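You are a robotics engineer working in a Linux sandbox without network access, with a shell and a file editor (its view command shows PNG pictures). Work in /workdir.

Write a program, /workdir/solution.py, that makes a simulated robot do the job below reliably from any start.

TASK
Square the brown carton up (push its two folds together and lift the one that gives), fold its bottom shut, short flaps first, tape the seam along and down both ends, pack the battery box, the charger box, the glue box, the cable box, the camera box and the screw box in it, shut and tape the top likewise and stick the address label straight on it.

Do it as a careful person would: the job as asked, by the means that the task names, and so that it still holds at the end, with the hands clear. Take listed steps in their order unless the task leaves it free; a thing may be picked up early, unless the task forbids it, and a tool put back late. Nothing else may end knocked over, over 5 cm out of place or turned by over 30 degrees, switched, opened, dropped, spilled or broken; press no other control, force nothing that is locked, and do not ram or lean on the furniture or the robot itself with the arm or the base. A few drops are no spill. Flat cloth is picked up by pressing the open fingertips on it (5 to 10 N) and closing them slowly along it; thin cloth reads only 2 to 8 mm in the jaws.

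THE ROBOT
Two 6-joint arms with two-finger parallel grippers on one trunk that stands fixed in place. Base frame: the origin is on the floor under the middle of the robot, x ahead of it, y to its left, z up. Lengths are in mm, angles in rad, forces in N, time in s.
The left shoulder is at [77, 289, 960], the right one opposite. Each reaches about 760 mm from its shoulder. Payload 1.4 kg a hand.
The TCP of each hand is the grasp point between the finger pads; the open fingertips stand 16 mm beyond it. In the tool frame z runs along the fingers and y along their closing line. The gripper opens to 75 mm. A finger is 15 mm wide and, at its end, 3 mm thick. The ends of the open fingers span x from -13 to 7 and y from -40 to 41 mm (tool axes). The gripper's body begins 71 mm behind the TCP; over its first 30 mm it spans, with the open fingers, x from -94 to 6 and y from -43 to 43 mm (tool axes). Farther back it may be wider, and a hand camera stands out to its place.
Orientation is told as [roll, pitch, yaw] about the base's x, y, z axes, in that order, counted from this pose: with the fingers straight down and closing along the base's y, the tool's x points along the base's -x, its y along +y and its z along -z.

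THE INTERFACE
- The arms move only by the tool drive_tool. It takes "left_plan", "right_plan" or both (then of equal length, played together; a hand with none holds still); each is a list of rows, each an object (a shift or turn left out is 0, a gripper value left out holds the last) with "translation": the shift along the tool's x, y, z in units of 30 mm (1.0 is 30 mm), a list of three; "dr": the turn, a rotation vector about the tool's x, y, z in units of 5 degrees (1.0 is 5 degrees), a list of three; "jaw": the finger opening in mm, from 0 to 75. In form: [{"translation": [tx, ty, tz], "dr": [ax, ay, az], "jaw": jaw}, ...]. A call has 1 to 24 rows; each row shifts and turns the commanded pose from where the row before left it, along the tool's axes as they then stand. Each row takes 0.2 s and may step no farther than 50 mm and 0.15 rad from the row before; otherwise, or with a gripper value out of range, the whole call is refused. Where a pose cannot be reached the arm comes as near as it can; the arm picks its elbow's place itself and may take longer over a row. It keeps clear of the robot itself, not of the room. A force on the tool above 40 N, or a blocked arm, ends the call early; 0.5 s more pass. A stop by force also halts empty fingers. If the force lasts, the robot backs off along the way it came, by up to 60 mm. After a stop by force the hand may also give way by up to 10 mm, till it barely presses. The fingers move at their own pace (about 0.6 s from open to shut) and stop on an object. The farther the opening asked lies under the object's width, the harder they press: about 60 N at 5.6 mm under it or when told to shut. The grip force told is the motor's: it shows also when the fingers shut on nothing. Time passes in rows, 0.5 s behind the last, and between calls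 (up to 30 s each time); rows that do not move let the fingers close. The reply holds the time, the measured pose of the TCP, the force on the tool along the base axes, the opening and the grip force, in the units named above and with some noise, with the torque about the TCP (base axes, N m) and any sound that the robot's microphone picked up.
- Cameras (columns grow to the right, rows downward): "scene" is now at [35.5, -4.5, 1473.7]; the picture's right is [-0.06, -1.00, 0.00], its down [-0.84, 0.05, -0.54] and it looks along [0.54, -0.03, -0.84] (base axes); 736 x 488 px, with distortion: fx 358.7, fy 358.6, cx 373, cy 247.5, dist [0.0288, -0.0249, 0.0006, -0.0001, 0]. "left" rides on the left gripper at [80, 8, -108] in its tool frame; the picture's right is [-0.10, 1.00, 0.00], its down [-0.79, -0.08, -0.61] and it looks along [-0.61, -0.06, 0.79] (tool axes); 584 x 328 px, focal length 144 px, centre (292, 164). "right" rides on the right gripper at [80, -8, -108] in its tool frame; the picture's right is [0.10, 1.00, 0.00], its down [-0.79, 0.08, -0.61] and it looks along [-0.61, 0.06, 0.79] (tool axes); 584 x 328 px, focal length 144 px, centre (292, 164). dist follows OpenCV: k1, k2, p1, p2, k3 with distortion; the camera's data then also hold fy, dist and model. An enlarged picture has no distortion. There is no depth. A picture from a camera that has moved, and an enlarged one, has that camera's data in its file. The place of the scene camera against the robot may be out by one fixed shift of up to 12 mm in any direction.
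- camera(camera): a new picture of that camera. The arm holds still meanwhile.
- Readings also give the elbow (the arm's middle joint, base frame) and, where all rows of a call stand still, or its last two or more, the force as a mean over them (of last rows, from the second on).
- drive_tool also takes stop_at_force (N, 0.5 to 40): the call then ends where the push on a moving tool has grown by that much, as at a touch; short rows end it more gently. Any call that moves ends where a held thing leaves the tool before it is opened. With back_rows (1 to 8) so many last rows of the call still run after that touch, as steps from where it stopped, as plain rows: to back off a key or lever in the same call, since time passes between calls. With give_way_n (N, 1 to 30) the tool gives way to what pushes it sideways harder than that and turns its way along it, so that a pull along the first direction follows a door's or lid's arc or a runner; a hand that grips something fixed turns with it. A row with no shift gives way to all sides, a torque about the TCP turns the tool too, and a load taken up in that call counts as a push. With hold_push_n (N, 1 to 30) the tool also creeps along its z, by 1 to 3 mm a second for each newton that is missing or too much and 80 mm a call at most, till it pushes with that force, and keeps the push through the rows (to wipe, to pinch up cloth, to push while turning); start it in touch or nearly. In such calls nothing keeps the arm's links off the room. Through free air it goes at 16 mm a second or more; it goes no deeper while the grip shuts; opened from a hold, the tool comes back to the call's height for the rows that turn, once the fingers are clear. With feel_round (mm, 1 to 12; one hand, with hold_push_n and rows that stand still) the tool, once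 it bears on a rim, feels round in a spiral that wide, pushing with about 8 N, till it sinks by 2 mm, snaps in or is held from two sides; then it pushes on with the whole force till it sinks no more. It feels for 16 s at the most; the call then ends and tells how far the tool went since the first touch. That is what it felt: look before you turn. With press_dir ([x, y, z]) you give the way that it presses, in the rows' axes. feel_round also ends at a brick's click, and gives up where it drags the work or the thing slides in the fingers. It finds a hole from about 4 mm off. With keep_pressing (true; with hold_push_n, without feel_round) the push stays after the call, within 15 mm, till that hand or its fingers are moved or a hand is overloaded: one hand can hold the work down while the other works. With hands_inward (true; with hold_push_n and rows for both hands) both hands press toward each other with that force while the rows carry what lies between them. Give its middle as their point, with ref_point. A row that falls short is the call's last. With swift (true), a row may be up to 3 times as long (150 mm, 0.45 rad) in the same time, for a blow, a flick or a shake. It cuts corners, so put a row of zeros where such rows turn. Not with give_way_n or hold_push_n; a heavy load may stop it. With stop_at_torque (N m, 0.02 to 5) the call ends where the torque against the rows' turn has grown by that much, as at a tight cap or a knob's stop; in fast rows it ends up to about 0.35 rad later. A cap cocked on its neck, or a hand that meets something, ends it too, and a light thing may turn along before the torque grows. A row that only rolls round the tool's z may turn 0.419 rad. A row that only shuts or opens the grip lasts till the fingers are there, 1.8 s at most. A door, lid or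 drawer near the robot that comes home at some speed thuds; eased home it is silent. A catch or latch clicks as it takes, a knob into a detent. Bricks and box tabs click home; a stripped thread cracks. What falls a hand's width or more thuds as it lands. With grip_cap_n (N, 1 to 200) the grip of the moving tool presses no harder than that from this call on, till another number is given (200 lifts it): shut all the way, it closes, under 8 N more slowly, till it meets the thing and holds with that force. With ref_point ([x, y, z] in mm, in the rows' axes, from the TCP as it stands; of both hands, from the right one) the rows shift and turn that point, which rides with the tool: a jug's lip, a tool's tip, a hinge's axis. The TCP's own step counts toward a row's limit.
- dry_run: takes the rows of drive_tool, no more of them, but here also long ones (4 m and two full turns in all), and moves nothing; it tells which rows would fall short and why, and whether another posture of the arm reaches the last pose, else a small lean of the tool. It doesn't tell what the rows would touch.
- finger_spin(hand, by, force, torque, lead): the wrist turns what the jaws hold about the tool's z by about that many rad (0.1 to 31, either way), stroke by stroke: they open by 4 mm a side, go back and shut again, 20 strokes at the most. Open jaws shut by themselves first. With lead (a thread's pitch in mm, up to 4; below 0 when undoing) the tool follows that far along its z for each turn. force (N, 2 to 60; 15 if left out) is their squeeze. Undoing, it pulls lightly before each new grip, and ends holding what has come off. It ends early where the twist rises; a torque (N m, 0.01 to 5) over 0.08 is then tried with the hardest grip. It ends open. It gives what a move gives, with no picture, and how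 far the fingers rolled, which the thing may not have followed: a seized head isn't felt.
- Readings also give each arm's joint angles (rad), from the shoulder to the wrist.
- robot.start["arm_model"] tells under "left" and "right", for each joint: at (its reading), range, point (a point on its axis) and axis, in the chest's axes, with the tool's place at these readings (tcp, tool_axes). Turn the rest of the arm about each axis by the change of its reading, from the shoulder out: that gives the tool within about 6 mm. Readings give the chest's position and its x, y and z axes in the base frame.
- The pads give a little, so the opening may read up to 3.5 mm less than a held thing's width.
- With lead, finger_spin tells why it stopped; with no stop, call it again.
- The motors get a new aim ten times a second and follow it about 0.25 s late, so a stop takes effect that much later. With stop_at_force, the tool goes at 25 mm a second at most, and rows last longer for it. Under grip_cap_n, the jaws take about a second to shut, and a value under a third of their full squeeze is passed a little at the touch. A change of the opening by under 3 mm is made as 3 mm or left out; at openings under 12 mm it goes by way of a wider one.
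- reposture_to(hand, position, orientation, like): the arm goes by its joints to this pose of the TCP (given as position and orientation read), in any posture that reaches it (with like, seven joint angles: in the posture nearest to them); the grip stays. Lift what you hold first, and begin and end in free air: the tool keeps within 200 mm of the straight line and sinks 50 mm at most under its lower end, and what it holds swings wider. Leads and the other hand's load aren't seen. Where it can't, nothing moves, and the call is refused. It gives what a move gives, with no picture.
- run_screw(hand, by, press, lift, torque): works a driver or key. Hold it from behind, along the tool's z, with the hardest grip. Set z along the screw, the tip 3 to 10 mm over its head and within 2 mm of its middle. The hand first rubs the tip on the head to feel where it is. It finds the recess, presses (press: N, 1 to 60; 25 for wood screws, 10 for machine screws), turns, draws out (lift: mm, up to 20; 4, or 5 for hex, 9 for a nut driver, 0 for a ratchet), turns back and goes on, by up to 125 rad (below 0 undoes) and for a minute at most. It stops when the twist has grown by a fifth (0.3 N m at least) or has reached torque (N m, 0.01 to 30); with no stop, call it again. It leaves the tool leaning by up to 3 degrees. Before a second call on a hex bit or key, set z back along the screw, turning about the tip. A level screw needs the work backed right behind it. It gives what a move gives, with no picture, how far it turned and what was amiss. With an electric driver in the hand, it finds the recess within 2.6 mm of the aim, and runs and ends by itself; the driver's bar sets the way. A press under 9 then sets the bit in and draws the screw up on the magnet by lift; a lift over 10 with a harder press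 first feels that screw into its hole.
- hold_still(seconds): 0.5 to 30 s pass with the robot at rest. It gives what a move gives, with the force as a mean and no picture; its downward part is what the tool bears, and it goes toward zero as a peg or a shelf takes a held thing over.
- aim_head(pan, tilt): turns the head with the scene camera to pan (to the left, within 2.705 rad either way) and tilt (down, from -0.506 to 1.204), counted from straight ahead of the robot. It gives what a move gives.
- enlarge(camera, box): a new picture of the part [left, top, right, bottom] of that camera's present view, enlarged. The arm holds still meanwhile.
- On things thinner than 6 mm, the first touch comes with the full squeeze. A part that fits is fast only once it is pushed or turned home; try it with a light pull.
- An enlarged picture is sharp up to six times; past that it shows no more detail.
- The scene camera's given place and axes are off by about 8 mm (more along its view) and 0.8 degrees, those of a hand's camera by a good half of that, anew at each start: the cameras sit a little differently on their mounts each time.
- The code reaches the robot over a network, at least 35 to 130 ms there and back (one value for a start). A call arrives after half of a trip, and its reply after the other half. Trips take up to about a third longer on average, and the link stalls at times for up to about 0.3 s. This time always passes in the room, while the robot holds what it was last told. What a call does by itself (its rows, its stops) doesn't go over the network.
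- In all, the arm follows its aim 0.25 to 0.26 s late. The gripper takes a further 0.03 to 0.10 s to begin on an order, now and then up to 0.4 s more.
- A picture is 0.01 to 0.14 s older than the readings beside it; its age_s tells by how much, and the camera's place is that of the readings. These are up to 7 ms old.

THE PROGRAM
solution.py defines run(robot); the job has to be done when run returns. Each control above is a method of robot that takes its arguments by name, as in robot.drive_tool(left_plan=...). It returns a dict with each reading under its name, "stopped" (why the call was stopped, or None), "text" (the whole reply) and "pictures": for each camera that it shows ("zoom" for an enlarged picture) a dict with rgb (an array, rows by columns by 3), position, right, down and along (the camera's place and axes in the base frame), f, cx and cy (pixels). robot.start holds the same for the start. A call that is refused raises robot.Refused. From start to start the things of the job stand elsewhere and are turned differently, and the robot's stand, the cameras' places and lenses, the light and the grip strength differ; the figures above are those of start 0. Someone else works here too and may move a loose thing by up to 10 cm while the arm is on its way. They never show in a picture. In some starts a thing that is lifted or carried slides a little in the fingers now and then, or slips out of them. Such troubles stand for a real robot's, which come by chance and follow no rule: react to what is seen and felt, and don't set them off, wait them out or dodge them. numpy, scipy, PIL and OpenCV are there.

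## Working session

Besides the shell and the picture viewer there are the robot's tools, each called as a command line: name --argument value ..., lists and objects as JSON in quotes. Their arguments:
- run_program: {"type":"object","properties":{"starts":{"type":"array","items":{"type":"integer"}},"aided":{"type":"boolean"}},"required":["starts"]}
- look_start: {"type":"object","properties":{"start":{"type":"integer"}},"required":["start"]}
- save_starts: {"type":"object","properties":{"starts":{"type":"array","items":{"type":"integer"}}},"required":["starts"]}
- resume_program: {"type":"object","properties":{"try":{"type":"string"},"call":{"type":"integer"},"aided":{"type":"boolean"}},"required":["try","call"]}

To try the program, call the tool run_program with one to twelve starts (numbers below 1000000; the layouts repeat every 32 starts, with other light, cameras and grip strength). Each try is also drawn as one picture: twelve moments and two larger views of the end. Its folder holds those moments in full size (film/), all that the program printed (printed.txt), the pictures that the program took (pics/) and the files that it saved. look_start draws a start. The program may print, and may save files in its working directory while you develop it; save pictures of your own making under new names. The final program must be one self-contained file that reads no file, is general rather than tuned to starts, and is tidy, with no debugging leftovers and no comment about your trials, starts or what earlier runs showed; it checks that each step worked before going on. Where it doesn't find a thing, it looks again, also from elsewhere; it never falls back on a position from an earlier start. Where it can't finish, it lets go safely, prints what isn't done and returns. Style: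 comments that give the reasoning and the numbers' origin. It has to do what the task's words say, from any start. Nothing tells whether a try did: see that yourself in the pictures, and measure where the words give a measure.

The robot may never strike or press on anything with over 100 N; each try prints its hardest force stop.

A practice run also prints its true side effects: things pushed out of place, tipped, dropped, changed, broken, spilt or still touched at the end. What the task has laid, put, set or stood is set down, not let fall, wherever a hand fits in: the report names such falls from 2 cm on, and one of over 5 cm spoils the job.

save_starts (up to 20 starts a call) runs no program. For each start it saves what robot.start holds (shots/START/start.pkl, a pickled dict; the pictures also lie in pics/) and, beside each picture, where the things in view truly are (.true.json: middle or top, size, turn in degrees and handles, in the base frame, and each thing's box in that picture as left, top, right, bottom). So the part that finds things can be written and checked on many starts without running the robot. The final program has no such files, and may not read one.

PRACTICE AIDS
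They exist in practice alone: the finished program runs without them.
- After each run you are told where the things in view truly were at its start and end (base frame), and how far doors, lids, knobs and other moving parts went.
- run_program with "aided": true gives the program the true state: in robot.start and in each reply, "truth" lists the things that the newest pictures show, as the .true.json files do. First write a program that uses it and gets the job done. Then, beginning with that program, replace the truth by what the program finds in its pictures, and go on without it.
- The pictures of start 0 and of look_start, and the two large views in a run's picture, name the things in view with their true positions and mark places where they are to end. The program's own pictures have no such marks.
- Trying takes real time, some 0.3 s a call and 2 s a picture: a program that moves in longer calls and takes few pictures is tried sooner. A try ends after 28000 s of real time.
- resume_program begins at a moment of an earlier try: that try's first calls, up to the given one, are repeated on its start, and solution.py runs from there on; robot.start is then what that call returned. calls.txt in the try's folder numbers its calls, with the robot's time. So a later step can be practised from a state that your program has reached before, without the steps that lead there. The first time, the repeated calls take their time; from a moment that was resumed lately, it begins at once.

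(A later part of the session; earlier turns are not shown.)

View /workdir/runs/139_start1132/film.png

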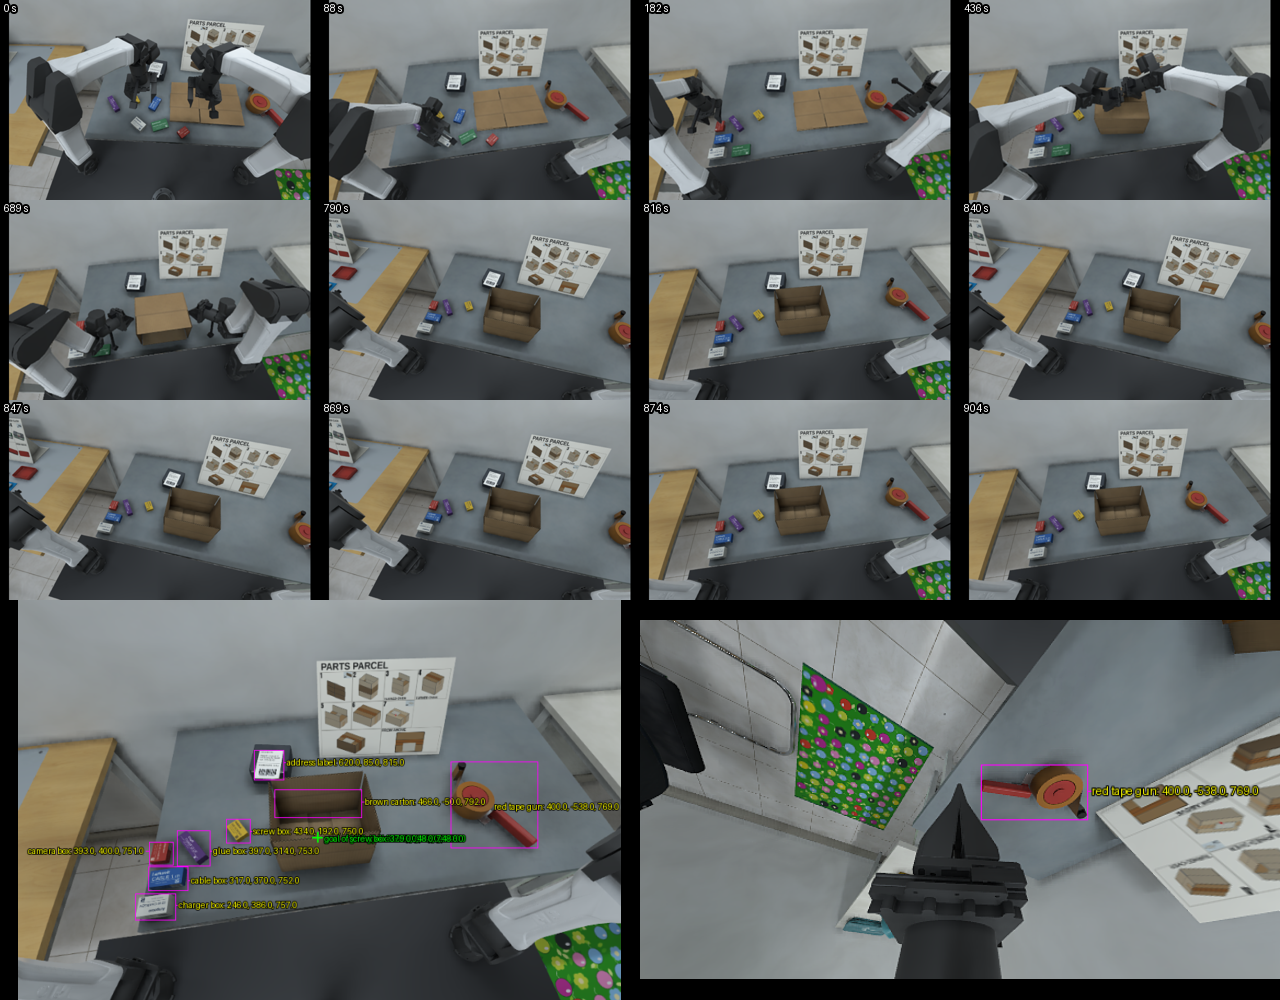

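```bash
cd /workdir && sed -n 434,442p runs/139_start1132/calls.txt | cut -c1-260; cat src/plan.py
```

```text
434 754.1 s drive_tool
435 754.8 s drive_tool
436 756.4 s drive_tool
437 760.2 s drive_tool
438 760.9 s reposture_to
439 761.6 s reposture_to
440 762.8 s drive_tool
441 764.5 s drive_tool
442 765.3 s drive_tool


# ---------------------------------------------------------------- where to work

# The carton slides at about a third of the force that holds it down, and the tape needs 5 N on its walls.
LEDGE_PUSH, HOLD_PUSH = vec(2, 0, -10), vec(0, 0, -18)
# The roller's way down and off the last wall (along, up, pitch), and how far along the flap the left hand holds meanwhile.
LAST_WALL, PIN = ((160, 10, -55), (160, -54, -58), (205, -58, -25), (205, 55, -25)), 30


class Plan:
    """The work places. Each is the one nearest to a handy spot at which all the poses of its step are in reach and
    clear of the fixtures. keep_out is the space that the steps need, as balls; loose things must leave it."""

    def __init__(self, scene):
        self.scene, self.near = scene, scene.world["table"][0][0]
        self.fixtures, self.keep_out, self.missed = scene.fixtures(), np.zeros((0, 4)), []
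        flat, handy = scene.world["carton"][:3], vec(np.clip(self.near + 110, 400, 430), -50, 0)
        xs, ys = range(340, 461, 15), range(-5, -171, -15)
        self.tipping = self.choose(places_near(handy, xs, ys, [0]), self.tipping_needs)
        # Both arms reach a seam only when it runs slantwise, from far right to near left.
        self.taping = self.choose(places_near(vec(430, -105, 44), range(400, 451, 10), range(-75, -136, -10), (41, 44, 47)), self.taping_needs)
        self.packing = self.choose([self.tipping] + places_near(self.tipping, xs, ys, [0]), self.packing_needs)
        self.keep_out_when_square = self.keep_out
        options = places_near(flat, range(425, 561, 15), range(-60, -281, -20), (-16, -8, 0, 8, 16))
        self.squaring = self.choose([flat] + options if abs(flat[2]) < 20 else options, self.squaring_needs)
        self.drag_route(flat)

    def choose(self, places, needs):
        """needs gives what the carton covers, a first rating and the poses, each with its push and its load."""
        best = -math.inf

        def rating(place):
            nonlocal best
            covered, mark, poses = needs(place)
            mark = min(mark, gap(covered, self.fixtures) / 12)
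            for hand, pose, push, carried in poses if mark > best else ():
                mark = min(mark, self.scene.room(hand, pose, self.fixtures, push, carried=carried))
                if mark <= best:
                    break
            best = max(best, mark)
            return mark

        place, _ = best_of(places, rating)
        covered, _, poses = needs(place)
        self.keep_out = np.vstack([self.keep_out, covered, *(arm_balls(hand, pose, 0, carried) for hand, pose, _, carried in poses)])
        self.keep_out = self.keep_out[self.keep_out[:, 2] - self.keep_out[:, 3] < TABLE + 75]
        return place

    def support(self, place, least):
        """The rating of a place that must be at least so far from the table's near edge."""
        return (place[0] - self.near - least) / 15

    def pokes(self, way, blocks):
        """For each hand the lean with which it can follow these stops, and the worse of the two ratings."""
        tips = way[-1][2] > 0
        leans = [(forward, inward) for inward in (42, 36, 50, 58) + (() if tips else (30, 26))
                 for forward in ((70, 64, 76, 58) if tips else (40, 55, 65, 75, 25, 10))]

        def rating(hand, lean):
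            mark = math.inf
            for stop, off in ((way[0], 40), (way[-1], 40), (way[0], 0), (way[len(way) // 2], 0), (way[-1], 0)):
                push = turn(Z, stop[1]) @ Y * -SIDE[hand] * (0 if off else squeeze_for(way))
                mark = min(mark, self.scene.room(hand, poke_pose(hand, stop, lean, off), blocks, push))
                if mark < -1:
                    break
            return mark

        found = both(lambda hand: best_of(leans, functools.partial(rating, hand)))
        return both(lambda hand: found[hand][0]), min(mark for _, mark in found.values())

    def poking(self, way):
        leans, _ = self.pokes(way, self.fixtures)
        for hand, stop, off in itertools.product(HANDS, (way[0], way[-1]), (0, 40)):
            yield hand, poke_pose(hand, stop, leans[hand], off), turn(Z, stop[1]) @ Y * -SIDE[hand] * (0 if off else squeeze_for(way)), EMPTY

    @staticmethod
    def folding(place, top):
        for hand in HANDS:
            for angle, off in ((0, 18), (90, 3)):
                for pose_of in (short_flap_pose, long_flap_pose):
                    yield hand, shifted(pose_of(hand, place, top, angle, off), (0 if angle else 35) * Z), (0, 0, 0), EMPTY

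    def squaring_needs(self, place):
        def poses():
            yield "left", ledge_pose(place, -150, TABLE), (0, 0, -3), EMPTY
            yield "left", ledge_pose(place, -125, TABLE + CARD), LEDGE_PUSH, EMPTY
            for angle in (0, 30, 148):
                yield "right", lifting_pose(place, angle), (0, 0, 0), EMPTY
            yield "right", shifted(lifting_pose(place, 0), -20 * Y), (0, 0, 0), EMPTY
            yield from self.poking(way)

        way = tipping_way(place, self.tipping, 0)
        borne = min(self.support(place, 150), self.support(local(place, -35, -305, 0), 20))
        return np.vstack([flat_footprint(place, HALF_LONG + 70), swept_by(way)]), borne, poses()

    def tipping_needs(self, place):
        def poses():
            yield from self.folding(place, TOP[1])
            for tipped in (1, 2):
                yield from self.poking(tipping_way(place, place, tipped))
        return footprint(place, (-148, 148), (-126, 126)), self.support(place, 50), poses()

    def pin_room(self, place, top, held, pin):
        """The rating of the room between the left arm, with its fingertip so far along the flap, and the right one at
        the last wall. The gun may come 10 mm into the balls."""
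        pinning, between = arm_balls("left", pin_pose(place, top, pin, 0), 0), math.inf
        for pose in (taping_pose(place, held, along, top + up, pitch) for along, up, pitch in LAST_WALL):
            between = min(between, gap_between(pinning, arm_balls("right", pose, 22)) - self.scene.arms.elbow_room,
                          gap_between(pinning, balls_of("gun", compose(pose, held))) + 10)
        return between / 12

    def pin_for(self, place, top, held):
        """Near the middle of the flap the fingertip holds the carton best; toward its end the arms have more room."""
        return best_of(range(PIN, 71, 10), lambda pin: 0.6 + min(self.pin_room(place, top, held, pin),
                                                                 self.scene.room("left", pin_pose(place, top, pin, 30), [])))[0]

    def taping_needs(self, place):
        """The roller pushes the carton along and turns it a little: the poses for the last wall and for the way back allow for that."""
        held = gun_in_hand(np.zeros(6))

        def poses():
            for tipped, top in TOP.items():
                for along, up, pitch in ((-165, -55, 25), (-130, 12, 25), *LAST_WALL):
                    yield "right", taping_pose(place, held, along, top + up, pitch), (0, 0, 0), balls_of("gun", held)
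                for pose_of, above in ((functools.partial(straddle_pose, place, top), 75), (functools.partial(pin_pose, place, top, PIN), 30)):
                    yield "left", pose_of(0), HOLD_PUSH, EMPTY
                    yield "left", pose_of(above), (0, 0, 0), EMPTY
                yield from self.poking(moving_way(self.tipping, place, tipped))
            yield from self.poking(moving_way(place + (8, 10, 4), self.tipping, 1))

        covered = np.vstack([footprint((*place[:2], yaw), (-92, 92), (-126, 150)) for yaw in (0, place[2] / 2, place[2])])
        return covered, min(self.support(place, 65), self.pin_room(place, TOP[1], held, PIN)), poses()

    def packing_needs(self, place):
        def poses():
            yield from self.folding(place, TOP[3])
            yield "left", entry_pose(place, 24), (0, 0, 0), EMPTY
            for name in BOXES:
                yield "left", packing_pose(np.r_[place, 90], name, grasps_for(name, upright=True)[0]), (0, 0, 0), EMPTY
        return footprint(place, (-92, 92), (-126, 126)), self.support(place, 40), poses()

    def label_grasp(self, place):
        """The roll, skew and lean with which the left hand gets at the label past the shut carton, and their rating.
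        Steep fingers bend the label against its feeder, and may squeeze it out."""
        # 8 mm more are allowed for the corners of the gripper's body, which stand out of its balls.
        carton = *on_table(place, MIDDLE[3]), vec(HALF_WIDE, HALF_LONG, HALF_HIGH) + CARD + 8
        scene, label = self.scene, self.scene.world["label"]

        def rating(grasp):
            mark = min(scene.room("left", label_pose(label_spot(place), along, TOP[3] + up, *grasp[:2]), []) for along, up in ((-11, 110), (-85, 11)))
            return min(mark, 0.45 if grasp[2] < 70 else 1, *(scene.room("left", label_pose(label, along, LABEL_HEIGHT, *grasp), [carton], jaw=26)
                                                             for along in np.linspace(-85, LABEL_GRIP, 4)))

        return best_of([(roll, skew, lean) for lean in (78, 70, 60) for skew in (0, -18, -35, 18) for roll in (90, -90)], rating)

    def labelling_needs(self, place):
        def poses():
            yield "right", dab_pose(label_spot(place), -42, 22), (0, 0, -4), EMPTY
            yield "right", dab_pose(label_spot(place), 42, 22, 40), (0, 0, 0), EMPTY
            yield from self.poking(moving_way(self.taping, place, 3))
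        return footprint(place, (-92, 92), (-126, 126)), min(self.support(place, 65), self.label_grasp(place)[1]), poses()

    def drag_route(self, start):
        """Where the flat carton is dragged to: straight to the squaring place, or by way of one other."""
        end, blocks = self.squaring, self.fixtures + STAND
        if distance(start, end) < 1:
            return []
        least = min(10, *(gap(flat_footprint(place), blocks) for place in (start, end)))

        def swept(stops):
            return [flat_between(a, b, t) for a, b in zip([start] + stops, stops) for t in np.linspace(0, 1, 2 + int(distance(a, b) / 30))]

        def rating(stops):
            return min(min(1.3 + (gap(flat_footprint(place), blocks) - least) / 10, (local(place, 0, -HALF_WIDE, 0)[0] - self.near - 80) / 15)
                       for place in swept(stops))

        halfway = flat_between(start, end, 0.5)
        detours = places_near(halfway, halfway[0] + np.arange(-90, 31, 30), halfway[1] + np.arange(-120, 61, 30), (start[2], halfway[2], end[2]))
        stops, _ = best_of([[end]] + [[via, end] for via in detours], rating)
        self.keep_out = np.vstack([self.keep_out, *map(flat_footprint, swept(stops))])
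        return stops

    def grasp_room(self, name, state, grasp, blocks):
        """The rating of a grasp on a thing at this place, with the fingers open, and of the pose above it. Grasps like
        one that has missed are rated lower."""
        hand, pose = hand_for(name), compose(frame_of(name, state), grasp)
        jaw = width_in(name, grasp) + 14
        misses = sum(np.all(np.array(apart(pose, missed)) < 15) for missed in self.missed)
        # If they can, the hand's body and camera stay 12 mm over the table: so thick is the flat carton.
        mark = min(1 - 0.5 * misses, 1 + (80 - jaw) / 3, gap(carried_along(BODY_BALLS, pose), [TABLE_TOP]) / 8 - 0.5,
                   self.scene.room(hand, pose, blocks, jaw=min(jaw, 75), carried=EMPTY))
        return mark if mark < -1 else min(mark, self.scene.room(hand, shifted(pose, 55 * Z), blocks, jaw=min(jaw, 75), carried=EMPTY))

    def drawing(self, name):
        """The nearest place to which a fingertip can drag a thing so that it is easy to take, the hand's lean, and their
        rating. On its way the thing may nudge loose ones by 25 mm."""
        scene, (_, right), (_, left) = self.scene, *self.scene.world["table"]
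        start, blocks, plain = scene.world[name], scene.obstacles(name), grasps_for(name)[:16]
        loose = [(middle, K, half - (25, 25, -100)) for middle, K, half in map(scene.block_of, scene.on_table - {name, "label"})]
        half = scene.block_of(name)[2]

        def lean_for(end):
            return best_of((20, 35, 50, 60, 70), lambda lean: min(scene.room(hand_for(name), drawing_pose(name, place, lean, above), blocks)
                                                                   for place in (start, end) for above in (0, 35)))

        def rating(end):
            swept = np.vstack([footprint(place, (-half[0], half[0]), (-half[1], half[1])) for place in np.linspace(start, end, 7)[1:]])
            mark = min(0.3 + gap(swept, scene.fixtures()) / 10, 0.3 + gap(swept, loose) / 35, self.support(end, 50),
                       (min(left - end[1], end[1] - right) - 50) / 15)
            if mark < 0:
                return mark - 2
            return min(mark, lean_for(end)[1], best_of(plain, lambda grasp: self.grasp_room(name, end, grasp, blocks))[1])

        end, mark = best_of([start + far * vec(cos(way), sin(way), 0) for far in range(40, 281, 40) for way in range(0, 360, 10)], rating)
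        return end, lean_for(end)[0], mark

    def pushing(self, name, place):
        """The poses of a fingertip that pushes a box off the ones that it rests on, and their rating. The tip passes
        as low as it can over all that lies flat, and the box comes to lie some 80 mm farther on, on free table."""
        scene, blocks, left = self.scene, self.scene.blocks(name), self.scene.world["table"][1, 1]

        def poses(height, way, lean):
            return [pointing_pose("left", local((*place[:2], way), along, 0, TABLE + height), lean) for along in (-70, -30, 10, 50)]

        def rating(option):
            end = vec(*local((*place[:2], option[1]), 80, 0, 0)[:2], option[1])
            mark = min(1 + gap(footprint(end, (-35, 35), (-35, 35)), blocks) / 20, self.support(end, 60), (left - end[1] - 60) / 15)
            return mark if mark < -1 else min(mark, *(0.6 + scene.room("left", pose, blocks) for pose in poses(*option)))

        heights = sorted(size[2] + 6 for size in BOXES.values() if size[2] >= BOXES[name][2])
        option, mark = best_of(itertools.product(heights, range(0, 360, 20), (10, 30, 50)), rating)
        return poses(*option), mark

    def out_of_the_way(self, name, state):
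        """The rating of a place for a box or the gun: below 0 in the way of the work, 0.3 or more outside it, the
        more the better it can be taken upright when its turn comes."""
        mark = gap(self.keep_out, [self.scene.block_of(name, state)]) / 8
        if mark < 0.3:
            return mark - 0.3
        standing = (*on_table(self.packing, TABLE + 95), vec(HALF_WIDE + 8, HALF_LONG + 8, 95))
        blocks = self.scene.blocks(name, "carton") + [standing]
        return np.clip(0.5 + best_of(grasps_for(name, upright=True), lambda grasp: self.grasp_room(name, state, grasp, blocks))[1], 0.3, mark)

    def parking(self, name, grasp):
        """The best place for a thing that will be held with this grasp, and its rating."""
        (near, right), (_, left) = self.scene.world["table"]
        state, others = self.scene.world[name], self.scene.blocks(name)
        if name == "gun":
            options = places_near(state, np.arange(near + 60, 690, 30), np.arange(max(right + 110, -820), -330, 30), range(-10, 101, 15))
        else:
            # Filling up from the near left corner leaves the most room for the rest.
            corner = vec(near, min(left, 480), 0)
            options = places_near(corner, np.arange(near + 35, 560, 15), np.arange(corner[1] - 30, 0, -15), [0])
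            options = [option + (0, 0, yaw) for option in options for yaw in (0, 180, -90, 90, -45, 135)]

        def rating(option):
            middle, K, half = self.scene.block_of(name, option)
            extent = np.abs(K) @ half
            mark = 1.0 if name == "gun" else min(option[0] - extent[0] - near, left - option[1] - extent[1]) / 8
            if mark >= 0:
                mark = min(mark, (gap(footprint(option, (-half[0], half[0]), (-half[1], half[1])), others) - 12) / 10)
            if mark >= 0:
                mark = min(mark, self.grasp_room(name, option, grasp, others))
            return mark - 100 if mark < 0 else min(mark, self.out_of_the_way(name, option))

        return best_of(options, rating)
```

```bash
cd /workdir && sed -n 180,321p src/scene.py; cat src/room.py
```

```text
            self.find(name)
        self.feeder = world["label"][:3]

    def fixtures(self):
        """The blocks that stay: the board, made thick, and the feeder with the label that juts from it."""
        if self.feeder is None:
            return []
        middle, K, half = cuboid(board_shape(self.world["board"])[:1], turn(Z, self.world["board"][2]) @ turn(Y, BOARD_LEAN))
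        return [(middle + 40 * K[:, 0], K, half + 40 * X), (local(self.feeder, 14, 0, TABLE + 38), turn(Z, self.feeder[2]), vec(72, 60, 38))]

    def block_of(self, name, state=None):
        state = self.world[name] if state is None else state
        if name in BOXES:
            return (*on_table(state, TABLE + BOXES[name][2] / 2), vec(*BOXES[name]) / 2)
        if name == "gun":
            return (*on_table(state, GUN_HEIGHT), vec(155, 64, 29))
        return cuboid(shape_of(name, *state), turn(Z, state[2]))

    def blocks(self, *but):
        return self.fixtures() + [self.block_of(name) for name in self.on_table - {"label", *but}]

    def obstacles(self, name):
        """The blocks to be minded in getting at a thing; it does no harm if the hand brushes the flat carton."""
        return self.blocks(name, *["carton"] * int(self.world["carton"][WALLS] < 10))

    def room(self, hand, pose, blocks, push=(0, 0, 0), jaw=0.0, carried=None):
        """1 or more where a pose is well within reach and clear of the blocks, below 0 where it may touch one, below -1
        where it cannot be taken. The robot tests its stand against the command, which lies beyond the pose by the bend
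        of the joints."""
        arm = self.arms.arm[hand]
        q = arm.joints(*pose)
        if slack(q) < 0:
            return slack(q) / 0.1 - 1
        q = q + arm.bend(q, vec(*push))
        return min(slack(q) / 0.1, (gap_to_stand(hand, pose_for(hand, q)) - arm.off_the_stand) / 10,
                   gap(arm_balls(hand, pose, jaw, arm.carried if carried is None else carried), blocks) / 12)

    def go(self, hand, pose, jaw=None, but=()):
        """A free move: straight in the joints if that is clear, else raised, else drawn in toward the shoulder."""
        arms, arm = self.arms, self.arms.arm[hand]
        start, end, drawn_in = arm.q, arm.joints(*pose), arm.joints(*REST[hand])
        # In free air the hand need not be exact, so it may go a little beyond what the plans allow.
        if slack(end) < -0.08:
            raise Failed(f"the {hand} hand cannot reach {np.round(pose[0])}")
        other = HANDS[hand == "left"]
        other_arm = arm_balls(other, arms.goal(other), arms.width(other), arms.arm[other].carried)
        blocks, width = self.blocks(*but) + [TABLE_TOP], max(arms.width(hand), jaw or 0)
        pace = 0.6 if len(arm.carried) else 1.0

        def raised(q, by):
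            return np.clip(q + vec(0, -by, 0, by, 0, 0), np.minimum(q, LOW + 0.05), np.maximum(q, HIGH - 0.05))

        def rating(route):
            path = [arm.goal] + arms.arc(hand, route, 0.6)
            gaps = np.array([min(gap(balls, blocks), gap_between(balls, other_arm) - 20, gap_to_stand(hand, step))
                             for step in path for balls in [arm_balls(hand, step, width, arm.carried)]])
            # 20 mm are wanted, except near an end that has less itself.
            steps = np.arange(len(path))
            return 1.2 + (gaps - np.minimum(20, np.minimum(gaps[0] + 4 * steps, gaps[-1] + 4 * steps[::-1]))).min() / 10

        routes = [[start, end]] + [[start, raised(start, a), raised(end, b), end]
                                   for a, b in ((0, 0.15), (0.15, 0), (0.15, 0.15), (0, 0.3), (0.3, 0), (0.3, 0.3), (0.5, 0.5))]
        routes += [[start, raised(start, a), np.r_[start[0], drawn_in[1:]], np.r_[end[0], drawn_in[1:]], raised(end, a), end] for a in (0.2, 0.4)]
        route, mark = best_of(routes, rating)
        if mark < -1.5:
            raise Failed(f"the {hand} hand has no clear way to {np.round(pose[0])}")
        arm.trim[:] = 0
        arms.play({hand: arms.arc(hand, route, pace)}, jaw=None if jaw is None else {hand: jaw}, push={hand: np.zeros(3)})

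    def rest(self, *hands):
        for hand in hands or HANDS:
            if apart(self.arms.goal(hand), REST[hand])[0] > 30 or self.arms.width(hand) > 5:
                self.go(hand, REST[hand], jaw=0)

    def see_carton(self, *others):
        """Look at the standing carton, which may also be in one of the other given states. Unless nearly all of an
        outline fits, seek it at the middle of the brown patch too, turned either way; the best match counts."""
        state = self.world["carton"]
        # Only the uppermost flaps move, and these only till they are shut for good.
        uppermost = np.repeat([round(state[TIPPED]) == tipped for tipped in (1, 3)], 4)
        spread = (15, 15, 8, 6, *12 * (uppermost & (state[4:12] != 90)))

        found, share = self.best_match("carton", (state, *others), self.look_closer("carton"), spread, (25, 10, 4), 0.96)
        if share > 0.85:
            self.world["carton"] = found
            return
        self.aim(*HEAD[0])
        card = from_above(self.overview, self.world, self.overview.likeliest("card"), TABLE + 90)
        brown = patches(over_table(self.world) & (card > 0.5), 130 ** 2)
        # Till some flaps are shut, it may have been pushed out of square as well.
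        slants = () if np.any(state[4:12] == 90) else (60, 30, 120)
        kinds = [state, *others] + [np.r_[kind[:3], walls, kind[4:]] for walls in slants for kind in (state, *others)]

        def on_patch(kind, turned):
            rest = np.r_[kind[2] + turned, kind[3:]]
            middle = np.vstack([points for _, points in shape_of("carton", 0, 0, *rest)]).mean(0)
            return np.r_[brown[0].mean(0) - middle[:2], rest]

        # From afar the carton's outline is much the same whichever side is up, so a closer look decides that.
        guesses = [state, *others] + [on_patch(kind, turned) for kind in kinds for turned in range(-45, 46, 15) if brown]
        matches, shares = zip(*(self.best_match("carton", [guess for guess in guesses if guess[TIPPED] == tipped], self.overview,
                                                (50, 50, 12, 25, *spread[4:]), (60, 25, 10, 4), 0.96)
                                for tipped in dict.fromkeys(kind[TIPPED] for kind in kinds)))
        self.world["carton"] = matches[0]
        found, share = self.best_match("carton", matches, self.look_closer("carton"), spread, (25, 10, 4), 0.96)
        # The close picture is sharp enough to lose the edge of a lower flap that is bent by a few degrees.
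        if share <= (0.55 if max(shares) > 0.8 else 0.65):
            self.world["carton"] = state
            raise Failed("the carton is not in sight as it should be")
        self.world["carton"] = found

    def sees_inside(self, name):
        """Whether the left hand, over the open carton, sees that box's colour on 6 square cm of its inside."""
        view = self.look("left")
        spots = np.array([[local(self.world["carton"], a, b, TABLE + 30) for a in range(-80, 81, 3)] for b in range(-110, 111, 3)])
        pixels = view.pixels(spots, self.world)
        if material_of(name) == "white":
            # In the shade of the walls white may be darker than the table, but it is still twice as bright as the card.
            light = lookup(view.light, pixels)
            like = (light > 2 * np.nanmedian(light)) & (np.linalg.norm(lookup(view.tint, pixels), axis=2) < 0.2)
        else:
            like = lookup(view.likeliest(name).astype(np.float32), pixels) > 0.4
        return np.sum(like) * 3 ** 2 > 600

    def sees_tape(self, top):
        """Whether the card is redder in the middle than beside it, all along the seam and down both end walls. The
        tape's ratio of red to green is 8 to 23 % above the card's, except where it glints: there it is brighter."""
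        place, from_head = self.world["carton"], self.look_closer("carton")
        self.go("right", peering_pose(place, top))
        from_hand = self.look("right")
        self.rest("right")

        def colour(view, stations, *asides):
            points = np.array([[local(place, aside, *station) for aside in asides] for station in stations])
            return np.nanmean(lookup(np.log(view.rgb + 1), view.pixels(points, self.world)), axis=1)

        def taped(view, stations, glint=math.inf):
            red, green, _ = (colour(view, stations, -11, -7, 7, 11) - colour(view, stations, -60, -45, 45, 60)).T
            return np.all((red - green > 0.04) | (red > glint))

        near, far = ([(end * (HALF_LONG + CARD), top - down) for down in (18, 32)] for end in (1, -1))
        return taped(from_head, [(along, top) for along in range(-100, 101, 25)], 0.12) and taped(from_head, near) and taped(from_hand, far)


# ---------------------------------------------------------------- keeping clear

# A finger as balls (x, y from its pad, z, radius), then the gripper's body and the camera on its stalk.
FINGER_BALLS = np.array([(-8, 1, 12, 4), (2, 1, 12, 4), (-20, 3, -15, 6), (0, 3, -15, 6), (-55, 8, -55, 8), (-3, 8, -55, 8), (-35, 25, -55, 8)])
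BODY_BALLS = np.array([(-44 + r * cos(a), 0.85 * r * sin(a), z, 12) for z, r in ((-81, 38), (-100, 38), (-135, 28), (-166, 25)) for a in range(0, 360, 45)]
                      + [(30, 0, -112, 10), (55, 0, -112, 10), (83, 0, -112, 22)])
# The robot keeps its arms off its own stand and the post of its head, by an outline of the hand that is somewhat
# wider than the hand itself. Both were measured with dry_run.
STAND = [(vec(0, 0, 427), np.eye(3), vec(167, 430, 428)), (vec(-60, 0, 1100), np.eye(3), vec(40, 40, 400))]
OUTLINE = np.array([(0, 0, 10, 5), (84, 0, -118, 21), *((x, y, -62, r) for x, r in ((0, 8), (-87, 6)) for y in (-54, 54))])
TABLE_TOP = vec(600, 0, TABLE - 50), np.eye(3), vec(420, 1100, 50)


def tip_at(point, R, tip=TIP):
    return point - R @ tip, R


def local(place, *point):
    """A point given ahead of and left of a place (x, y, yaw), and by its height over the floor."""
    return vec(place[0], place[1], 0) + turn(Z, place[2]) @ vec(*point)


def cuboid(shape, K):
    """Middle, axes and half sizes of the block with these axes that holds the shape."""
    corners = np.vstack([points for _, points in shape]) @ K
    return K @ (corners.max(0) + corners.min(0)) / 2, K, np.ptp(corners, axis=0) / 2


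def carried_along(balls, pose):
    return np.column_stack([balls[:, :3] @ pose[1].T + pose[0], balls[:, 3]])


def link_balls(hand, pose):
    """Balls (x, y, z, radius) that cover the arm up to its wrist."""
    q = joints_for(hand, *pose)
    if q is None:
        return EMPTY
    swung, fore = from_rotvec(-SIDE[hand] * q[0] * Z), q[1] + q[2] - FORE_BEND
    upper, forearm = (length * swung @ vec(math.sin(angle), 0, math.cos(angle)) for length, angle in ((UPPER, q[1]), (FORE, fore)))
    elbow, wrist = SHOULDER[hand] + 20 * swung @ X + upper, pose[0] - pose[1] @ TCP_FROM_WRIST
    links = [(*(elbow - upper * t), 50) for t in (0.25, 0.5, 0.75, 1)] + [(*(elbow + forearm * t), 50 - 10 * t) for t in (0, 0.25, 0.5, 0.75, 1)]
    # The wrist's motor juts out square to the last link.
    motor = np.cross(wrist - elbow - forearm, swung @ Y) / WRIST_LINK
    return np.vstack([links, (*wrist, 40), (*(wrist + 36 * motor), 30), (*(wrist + 66 * motor), 32)])


def arm_balls(hand, pose, width, carried=EMPTY):
    """The same for the hand, what it carries, and the arm."""
    finger = FINGER_BALLS + (0, width / 2, 0, 0)
    return np.vstack([carried_along(np.vstack([finger, finger * (1, -1, 1, 1), BODY_BALLS, carried]), pose), link_balls(hand, pose)])


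def gap(balls, blocks):
    """The least distance between any ball and any block; negative where they overlap."""
    least = 1000.0
    for middle, K, half in blocks:
        beyond = np.abs((balls[:, :3] - middle) @ K) - half
        least = min(least, (np.linalg.norm(np.maximum(beyond, 0), axis=1) + np.minimum(beyond.max(1), 0) - balls[:, 3]).min())
    return least


def gap_to_stand(hand, pose):
    return gap(np.vstack([carried_along(OUTLINE, pose), link_balls(hand, pose) + (0, 0, 0, 3)]), STAND)


def gap_between(balls, others):
    return (np.linalg.norm(balls[:, None, :3] - others[:, :3], axis=2) - balls[:, 3:] - others[:, 3]).min()


def footprint(place, ahead, left):
    """Balls just over the table that fill these two ranges, ahead of and left of a place."""
    spans = [np.linspace(low + 10, high - 10, int((high - low) / 22) + 1) for low, high in (ahead, left)]
    points = np.array([(a, b, TABLE + 12) for a in spans[0] for b in spans[1]])
    return np.column_stack([points @ turn(Z, place[2]).T + vec(*place[:2], 0), np.full(len(points), 10.0)])


def best_of(options, rating):
    """The first option that is rated 1 or more, else the best one; and its rating."""
    best = (None, -math.inf)
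    for option in options:
        mark = rating(option)
        if mark > best[1]:
            best = option, mark
        if mark >= 1:
            break
    return best


def places_near(place, xs, ys, yaws):
    """A grid of places, those nearest to the given one first; a degree counts like 3 mm."""
    return sorted((vec(*option) for option in itertools.product(xs, ys, yaws)), key=lambda option: distance(option, place))


def distance(a, b):
    return math.hypot(a[0] - b[0], a[1] - b[1], 3 * wrap(a[2] - b[2]))
```

```bash
cd /workdir && cat src/bot.py
```

```text
class Failed(Exception):
    """A step could not be done; the text says which."""


def blend(a, b, t):
    return a[0] + (b[0] - a[0]) * t, a[1] @ from_rotvec(rotvec(a[1].T @ b[1]) * t)


def apart(a, b):
    """Distance (mm) and angle (degrees) between two poses."""
    return float(np.linalg.norm(a[0] - b[0])), math.degrees(np.linalg.norm(rotvec(a[1].T @ b[1])))


# Each joint is a spring (N m per rad) with dry friction (the lag in rad at which it starts to move).
STIFFNESS = vec(80, 80, 80, 10, 10, 10)
EMPTY = np.zeros((0, 4))
TRIM_LIMIT = vec(20, 30, 30, 60, 60, 60) / 1000


def stiction(q):
    """The shoulder's friction grows with the load, that is with how far out the wrist is."""
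    out = UPPER * math.sin(q[1]) + FORE * math.sin(q[1] + q[2] - FORE_BEND)
    return vec(4.5, 3.5 + 0.029 * abs(out), 9, 10, 9, 8) / 1000


class Arm:
    """One arm's wanted pose, and the command that makes the soft joints arrive there."""

    def __init__(self, hand, reply):
        self.hand = hand
        self.push = np.zeros(3)
        self.load = (0.0, np.zeros(3))
        self.point, self.carried = TIP, EMPTY
        self.zero, self.base = np.zeros(6), np.zeros(3)
        # Both grow more careful when the robot objects.
        self.longest_lead, self.off_the_stand = 78.0, 0.0
        self.restart(reply)

    def place(self, q):
        """Where the tool truly is at these joint readings."""
        p, R = pose_for(self.hand, q + self.zero)
        return p + self.base, R

    def joints(self, p, R):
        """The joint readings at which the tool truly has this pose."""
        q = joints_for(self.hand, p - self.base, R)
        return None if q is None else q - self.zero

    def calibrate(self, error):
        self.zero, self.base = np.radians(error[:6]), error[6:].copy()
        self.goal = self.place(self.q)

    def restart(self, reply):
        self.sent = read_pose(reply, self.hand)
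        self.q = read_joints(reply, self.hand)
        self.goal = self.place(self.q)
        self.drag, self.trim, self.push = np.zeros(6), np.zeros((2, 6)), np.zeros(3)

    def lever(self, q, point):
        """Joint torques per newton along x, y and z at this point of the tool frame."""
        J = jacobian(self.hand, q)
        return J[:3].T + np.cross(J[3:].T, pose_for(self.hand, q)[1] @ point / 1000)

    def bend(self, q, push):
        """How far each joint's spring is wound up by the load and by a push at the working point. The robot takes an
        arm for blocked that stays 0.25 rad or 100 mm behind its command, so the push is kept a good way below that."""
        wound = self.lever(q, self.load[1])[:, 2] * self.load[0] / STIFFNESS if self.load[0] else np.zeros(6)
        if np.any(push):
            pushing = self.lever(q, self.point) @ push / STIFFNESS
            wound += pushing / max(1, np.abs(pushing).max() / 0.18, apart(pose_for(self.hand, q), pose_for(self.hand, q + pushing))[0] / self.longest_lead)
        return wound

    def lead(self):
        """How far each joint's command runs ahead for friction; trim corrects it for either way."""
        return self.drag * stiction(self.q) + (self.trim[0] * (1 - self.drag) + self.trim[1] * (1 + self.drag)) / 2

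    def command(self, pose, push):
        q = self.joints(*pose)
        if q is None:
            raise Failed(f"the {self.hand} hand cannot reach {np.round(pose[0])}")
        self.drag = np.clip(self.drag + (q - self.q) / 0.003, -1, 1)
        self.goal, self.q, self.push = pose, q, push
        # The robot refuses a command that comes too near its stand; the push is then made weaker.
        for share in (1, 0.8, 0.6, 0.4):
            command = pose_for(self.hand, np.clip(q + self.lead() + self.bend(q, share * push), LOW + 0.004, HIGH - 0.004))
            if not np.any(push) or gap_to_stand(self.hand, command) > 2:
                break
        return command


class Arms:
    """Both arms, driven through absolute poses (position, orientation matrix) in the base frame."""

    def __init__(self, robot):
        self.robot = robot
        self.reply = robot.start
        self.arm = {h: Arm(h, robot.start) for h in HANDS}
        self.waiting = None
        # The robot keeps its arms so much farther apart than their balls need; more is allowed for once it objects.
        self.elbow_room = 25.0

    def start_afresh(self):
        """The rows count from the commanded pose, which a stop leaves only roughly known. A move by the joints to
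        where the hand is (a little off, if that is too near the robot's stand) makes it known again."""
        for hand, arm in self.arm.items():
            p, R = read_pose(self.reply, hand)
            for away in (0, 15, 40):
                with contextlib.suppress(self.robot.Refused):
                    self.reply = self.robot.reposture_to(hand=hand, position=(p + away * unit(X + Z)).tolist(),
                                                         orientation=self.reply[hand + "_orientation"], like=self.reply[hand + "_joint angles"])
                    p = p + away * unit(X + Z)
                    break
            arm.restart(self.reply)
            arm.sent = p, R

    def pose(self, hand):
        return self.arm[hand].place(read_joints(self.reply, hand))

    def goal(self, hand):
        return self.arm[hand].goal

    def width(self, hand):
        return float(self.reply[hand + "_width"])

    def lag(self, hand):
        """How far the working point is short of its goal."""
        return self.spot(hand, self.goal(hand)) - self.spot(hand)

    def play(self, paths, jaw=None, push=None, **options):
        """One pose a row for each hand, while the push (N) ramps to the given one."""
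        count = len(next(iter(paths.values())))
        ramps = {h: (self.arm[h].push, np.array((push or {}).get(h, self.arm[h].push), float)) for h in paths}
        commands = self.waiting or [{h: self.arm[h].sent for h in paths}]
        for i in range(count):
            a = commands[-1]
            b = {h: self.arm[h].command(paths[h][i], f0 + (f1 - f0) * (i + 1) / count) for h, (f0, f1) in ramps.items()}
            # A row may be 50 mm and 8.6 degrees at most.
            n = max(1, *(math.ceil(max(d / 48, t / 8.4)) for d, t in (apart(a[h], b[h]) for h in paths)))
            commands += [{h: blend(a[h], b[h], (k + 1) / n) for h in paths} for k in range(n)]
        if not self.waiting:
            self.send_all(commands, jaw or {}, options)

    @contextlib.contextmanager
    def without_pause(self):
        """The moves of both hands that are made within are sent together."""
        commands = self.waiting = [both(lambda hand: self.arm[hand].sent)]
        try:
            yield
        finally:
            self.waiting = None
        self.send_all(commands, {}, {})

    def send_all(self, commands, jaw, options):
        for first in range(0, len(commands) - 1, 24):
            self.send(commands[first:first + 25], jaw, options)

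    def send(self, commands, jaw, options):
        """One call, from the first of these commands through the others."""
        plans = {}
        for hand in commands[0]:
            steps = [compose(inverse(a[hand]), b[hand]) for a, b in zip(commands, commands[1:])]
            plans[hand + "_plan"] = [{"translation": (p / 30).tolist(), "dr": (np.degrees(rotvec(R)) / 5).tolist()} for p, R in steps]
            if hand in jaw:
                plans[hand + "_plan"][0]["jaw"] = float(jaw[hand])
            self.arm[hand].sent = commands[-1][hand]
        self.reply = self.robot.drive_tool(**plans, **options)
        trouble = self.reply["stopped"] or " ".join(str(value) for key, value in self.reply.items() if "out of reach" in key)
        if trouble:
            for hand in commands[0]:
                if "blocked" in trouble and hand in trouble:
                    self.arm[hand].longest_lead -= 5
                if "robot's body" in trouble:
                    self.arm[hand].off_the_stand = 8.0
            if "other arm" in trouble:
                self.elbow_room = 40.0
            self.start_afresh()
            raise Failed(f"a move was cut short ({trouble})")

    def follow(self, ways, step=30.0, swing=7.0, rows=1, **options):
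        """Go straight from pose to pose, at most step mm and swing degrees a row; hands keep in step."""
        paths = {h: [] for h in ways}
        last = {h: self.goal(h) for h in ways}
        for i in range(len(next(iter(ways.values())))):
            n = max(rows, *(math.ceil(max(d / step, t / swing) - 1e-6) for d, t in (apart(last[h], w[i]) for h, w in ways.items())))
            for h, w in ways.items():
                paths[h] += [blend(last[h], w[i], (k + 1) / n) for k in range(n)]
                last[h] = w[i]
        self.play(paths, **options)

    def line(self, hand, pose, jaw=None, push=None, **options):
        self.follow({hand: [pose]}, jaw=None if jaw is None else {hand: jaw},
                    push=None if push is None else {hand: push}, **options)

    def together(self, pose_of, push_of=None, **options):
        """Both hands go straight to their poses; pose and push are functions of the hand."""
        self.follow(both(lambda hand: [pose_of(hand)]), push=push_of and both(push_of), **options)

    def shift(self, hand, by, **options):
        self.line(hand, shifted(self.goal(hand), by), **options)

    def arc(self, hand, stops, pace=1.0):
        """The poses, a row apart, as the joints turn evenly from one of these joint readings to the next."""
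        path = []
        for a, b in zip(stops, stops[1:]):
            for n in itertools.count(max(1, int(np.abs(b - a).max() / 0.15))):
                leg = [self.arm[hand].place(a + (b - a) * k / n) for k in range(n + 1)]
                if all(d < 38 * pace and t < 7.2 * pace for d, t in map(apart, leg, leg[1:])):
                    break
            path += leg[1:]
        return path

    def settle(self, *hands, within=1.5, tries=4):
        """In free air: lead each joint on by what it still lacks."""
        for _ in range(tries):
            off = [h for h in hands if np.any(np.array(apart(self.pose(h), self.goal(h))) > (within, max(0.6, within / 2)))]
            if not off:
                return
            for hand in off:
                arm = self.arm[hand]
                lack = arm.q - read_joints(self.reply, hand)
                lack[np.abs(lack) < (0.0015, 0.0015, 0.0015, 0.003, 0.003, 0.005)] = 0
                arm.trim = np.clip(arm.trim + lack * np.array([arm.drag < -0.9, arm.drag > 0.9]), -TRIM_LIMIT, TRIM_LIMIT)
                arm.drag = np.where(lack != 0, np.sign(lack), arm.drag)
            self.play({h: [self.goal(h)] for h in off})

    def spot(self, hand, pose=None):
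        """Where the working point (fingertip, roller) is, now or at the given pose."""
        p, R = pose or self.pose(hand)
        return p + R @ self.arm[hand].point

    def bear(self, hand, pose, push, **options):
        """Press down on something. The goal then goes to the height at which the hand has come to rest, so that it
        presses with just that push."""
        self.line(hand, pose, push=push, **options)
        for _ in range(2):
            self.shift(hand, -np.clip(self.lag(hand)[2], -8, 8) * Z, rows=2)

    def hold(self, seconds):
        self.reply = self.robot.hold_still(seconds=seconds)

    def grip(self, hand, jaw, **options):
        self.play({hand: [self.goal(hand)]}, jaw={hand: jaw}, **options)
        return self.width(hand)
```

```bash
cd /workdir && ls runs/139_start1132 | head -20; sed -n 1,58p src/dbg.py; cat tmp/slips2.py | head -40
```

```text
calls.txt
film
film.png
log.txt
pics
printed.txt
rec.pkl
solution.py


# ======== development logging (never part of the final file)
import copy, pickle, time, traceback
np.set_printoptions(precision=1, suppress=True, linewidth=250)
LOGF = open('log.txt', 'w'); REC = {'views': {}, 'fits': [], 'states': []}; TRUTH = {}; NOW = {'n': 0, 't': 0, 'depth': 0}
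def log(*a):
    print(f"[{NOW['n']:3d} {NOW['t']:4.0f}]" + ' ' * NOW['depth'], *a, file=LOGF, flush=True)
class Spy:
    def __init__(s, robot): s._r = robot; s.start = robot.start; s.Refused = robot.Refused
    def __getattr__(s, name):
        f = getattr(s._r, name)
        def g(**k):
            r = f(**k); NOW['n'] += 1; NOW['t'] = r.get('t', NOW['t'])
            for t in r.get('truth', []): TRUTH[t['name'].replace('brown carton ', '')] = dict(t, n=NOW['n'])
            return r
        return g
def true_of(name):
    if name == 'carton':
        s = ''
        if 'inside' in TRUTH: s += f"inside {TRUTH['inside'].get('top')} {TRUTH['inside'].get('yaw')} "
        for k, t in TRUTH.items():
            if 'now' in t and t['n'] == NOW['n'] and k != 'back wall': s += ''.join(w[0] for w in k.replace(' flap', '').split()) + f"={t['now']:.0f} "
        return s
    t = TRUTH.get({'gun': 'red tape gun', 'slip': 'red tape gun', 'label': 'address label'}.get(name, name + ' box'))
    return t and f"{t.get('centre')} {t.get('yaw')} tilt {t.get('tilt')} @{t['n']}"
_look = Scene.look
def look(self, camera, box=None):
    v = _look(self, camera, box); v.n = NOW['n']
    REC['views'][v.n] = {k: x for k, x in vars(v).items() if k not in ('rgb', 'light', 'tint', 'matches')}; REC['grey'] = self.grey
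    return v
Scene.look = look
_fit = fit
def fit(world, views, names, free, plays):
    before = copy.deepcopy(world); t0 = time.process_time(); share = _fit(world, views, names, free, plays)
    REC['fits'].append((NOW['n'], before, [v.n for v in views], names, free, plays, share, copy.deepcopy(world)))
    if names == ['carton'] and share < 0.8 and len(plays) > 3: pass
    elif len(names) == 1: log(f'FIT {names[0]} {share:.2f}', [v.n for v in views], world[names[0]], '| true', true_of(names[0]))
    else: log(f'FIT {share:.2f} cpu {time.process_time() - t0:.1f}', {k: world[k] for k in free if k in ERRORS})
    return share
WATCH = []
def true_roller(arms):
    g = TRUTH['red tape gun']; p, R = arms.pose('right'); c = np.array(g['centre']); d = unit(c - g['handles'][0]); z = -R[:, 2]; z = unit(z - d * (z @ d))
    gx = from_rotvec(-z * math.atan2(18, 93.5)) @ d
    return c + 141.5 * gx - 50.5 * np.cross(z, gx), gx
def watch_carton(arms): return '| ' + true_of('carton')
def watch_roller(arms):
    t = TRUTH['inside']; K = turn(Z, wrap(t['yaw'], 180) + 90); p, gx = true_roller(arms); g = K.T @ gx
    return f"| roller {np.round(K.T @ (p - t['top'])).astype(int)} g{math.degrees(math.atan2(g[1], -g[2])):.0f} skew{math.degrees(g[0]):.0f} in {t['top']} {t['yaw']}"
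def force_of(arms, h):
    a = arms.arm[h]; q = read_joints(arms.reply, h); c = joints_for(h, *a.sent)
    if c is None: return np.zeros(3)
    w = 1 / (stiction(q) * STIFFNESS); tau = (c - q - a.bend(q, 0 * Z)) * STIFFNESS
    return np.linalg.lstsq(a.lever(q, a.point) * w[:, None], tau * w, rcond=None)[0]
def lead_of(arms, h, sent):
    q = joints_for(h, *sent); d = apart(sent, read_pose(arms.reply, h))[0]
    j = 0 if q is None else np.abs(q - read_joints(arms.reply, h)).max()
    return f' LEAD{d:.0f}/{j:.2f}' if (d > 78 or j > 0.19) and np.any(arms.arm[h].push) else ''
import glob,re
n=0
for d in sorted(glob.glob('/workdir/runs/1[0-9][0-9]_start*')):
    try: L=open(d+'/log.txt').read().split('\n')
    except: continue
    n+=1;last=None
    for i,l in enumerate(L):
        m=re.search(r'> take (\w+)',l)
        if m: last=(m.group(1),i)
        if 'EXC' in l and 'left the tool' in l and 'EXC' not in L[i-1]:
            grip=[k for k in range(last[1],i) if re.search(r' m1 [lr]:',L[k])]
            moves=[re.search(r' m(\d+) ',x).group(1) for x in L[last[1]:i] if re.search(r' m\d+ [lr]',x)]
            k=max(j for j,x in enumerate(moves) if x=='5') if '5' in moves else 0
            row=re.search(r'row (\d+)',l).group(1);pos=re.findall(r'[lr]:\[([^\]]*)\]',L[i-1])
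            print(d[14:].replace('_start',':'),last[0],'rows',','.join(moves[k:]),'row',row,pos[-1:] ,end=' | ')
print(n)
```

```bash
cd /workdir && cat tmp/labgap2.py | head -30; cat tmp/v2.py; python3 -W ignore tmp/slips2.py | tr '|' '\n' | grep -v gun | cut -c1-100 | tail -50
```

```text
src=open('/workdir/tmp/labgap.py').read()
src=src[:src.index("    grasp,mark=p.label_grasp")].replace("c=[x for x in L[:k[1]] if","c=[x for x in L[:k[0]] if")+'''
    sc.on_table=ont; sc.feeder=world['label'][:3]
    import time; t0=time.process_time(); m0=p.labelling_needs(world['carton'][:3])[1]; pl=world['carton'][:3]
    if m0<0.5:
        try: pl=p.choose(places_near(world['carton'], range(325, 461, 15), range(-20, -261, -20), range(0, 61, 15)), p.labelling_needs)
        except Failed as e: print(d,e); continue
    grasp,mark=p.label_grasp(pl); carton=(vec(pl[0],pl[1],MIDDLE[3]),turn(Z,pl[2]),vec(HALF_WIDE,HALF_LONG,HALF_HIGH)+CARD)
    gaps=[gap(arm_balls('left',label_pose(world['label'],al,815+up,*grasp),26),[carton]) for al,up in ((-95,30),(-85,15),(-75,0),(-60,0),(-50,0),(-40,0))]
    if m0<0.5 or min(gaps)<20: print(d[-4:],round(m0,1),pl-world['carton'][:3],grasp,round(mark,2),round(min(gaps)),'sup',round(p.support(pl,65),1),'cpu',round(time.process_time()-t0))
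'''
exec(src)
import pickle,time,sys
sys.path.insert(0,'/workdir/tmp')
from lay import load
for f in 'core bot things see find room poses scene plan job'.split(): exec(compile(open(f'/workdir/src/{f}.py').read(),f'/workdir/src/{f}.py','exec'))
np.set_printoptions(precision=1,suppress=True,linewidth=200)
def true_world(T):
    true={b:vec(*T[b+' box']['centre'][:2],T[b+' box']['yaw']) for b in BOXES if b+' box' in T}
    t=T['brown carton inside'];yaw=t['yaw']+90;o=vec(*t['top'])+45*turn(Z,yaw)@X;true['carton']=vec(o[0],o[1],wrap(yaw),2,*[0]*9)
    t=T['address label'];true['label']=vec(*t['centre'][:2],t['yaw']+90,815)
    if 'red tape gun' in T: t=T['red tape gun'];true['gun']=vec(*t['centre'][:2],t['yaw'])
    return true
def blank():
    w={k:np.zeros(len(v)) for k,v in ERRORS.items()}
    w.update({name: np.zeros(3) for name in ("gun", *BOXES)}, slip=np.zeros(6),label=vec(0, 0, 0, LABEL_HEIGHT), carton=vec(0, 0, 0, 2, *[0] * 9))
    return w
def draw(view,names,world,s=1):
    im=cv2.resize(view.rgb[:,:,::-1].astype(np.uint8),None,fx=s,fy=s,interpolation=cv2.INTER_CUBIC)
    for n in names:
        for p in view.outline(view.shape(n,world),world)[1]:
            if np.isfinite(p).all(): cv2.circle(im,(int(p[0]*s),int(p[1]*s)),1,(255,0,255),-1)
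    return im
 102:27 battery rows 5,9 row 5 ['284 238 806'] 
 104:11 battery rows 5 row 5 ['264 446 793'] 
 112:1034 battery rows 5,4,1,4,4,24,11,24,11 row 7 ['355 324 820'] 
 112:1035 battery rows 5 row 5 ['382  51 794'] 
 112:1035 battery rows 5,24 row 1 ['268 454 802'] 
 112:1035 battery rows 5 row 5 ['271 478 802'] 
 123:1051 charger rows 5 row 5 ['423  93 808'] 
 125:1065 screw rows 5,24 row 17 ['302 213 803'] 
 131:1082 battery rows 5 row 5 ['252  43 802'] 
 131:1088 screw rows 5 row 5 ['398 355 790'] 
 132:1101 charger rows 5 row 5 ['300 119 815'] 
 132:1102 charger rows 5 row 5 ['330 302 814'] 
 132:1102 charger rows 5 row 5 ['328 299 815'] 
 132:1103 charger rows 5,24 row 8 ['439 326 858'] 
 138:1128 charger rows 5,24 row 10 ['478 250 818'] 
 139:1132 battery rows 5 row 5 ['243 256 803'] 
 139:1132 battery rows 5,24 row 12 ['284 236 875'] 
 139:1138 screw rows 5 row 5 ['482  46 804'] 
 139:1138 camera rows 5,16,4 row 4 ['317 170 760'] 
 176
```

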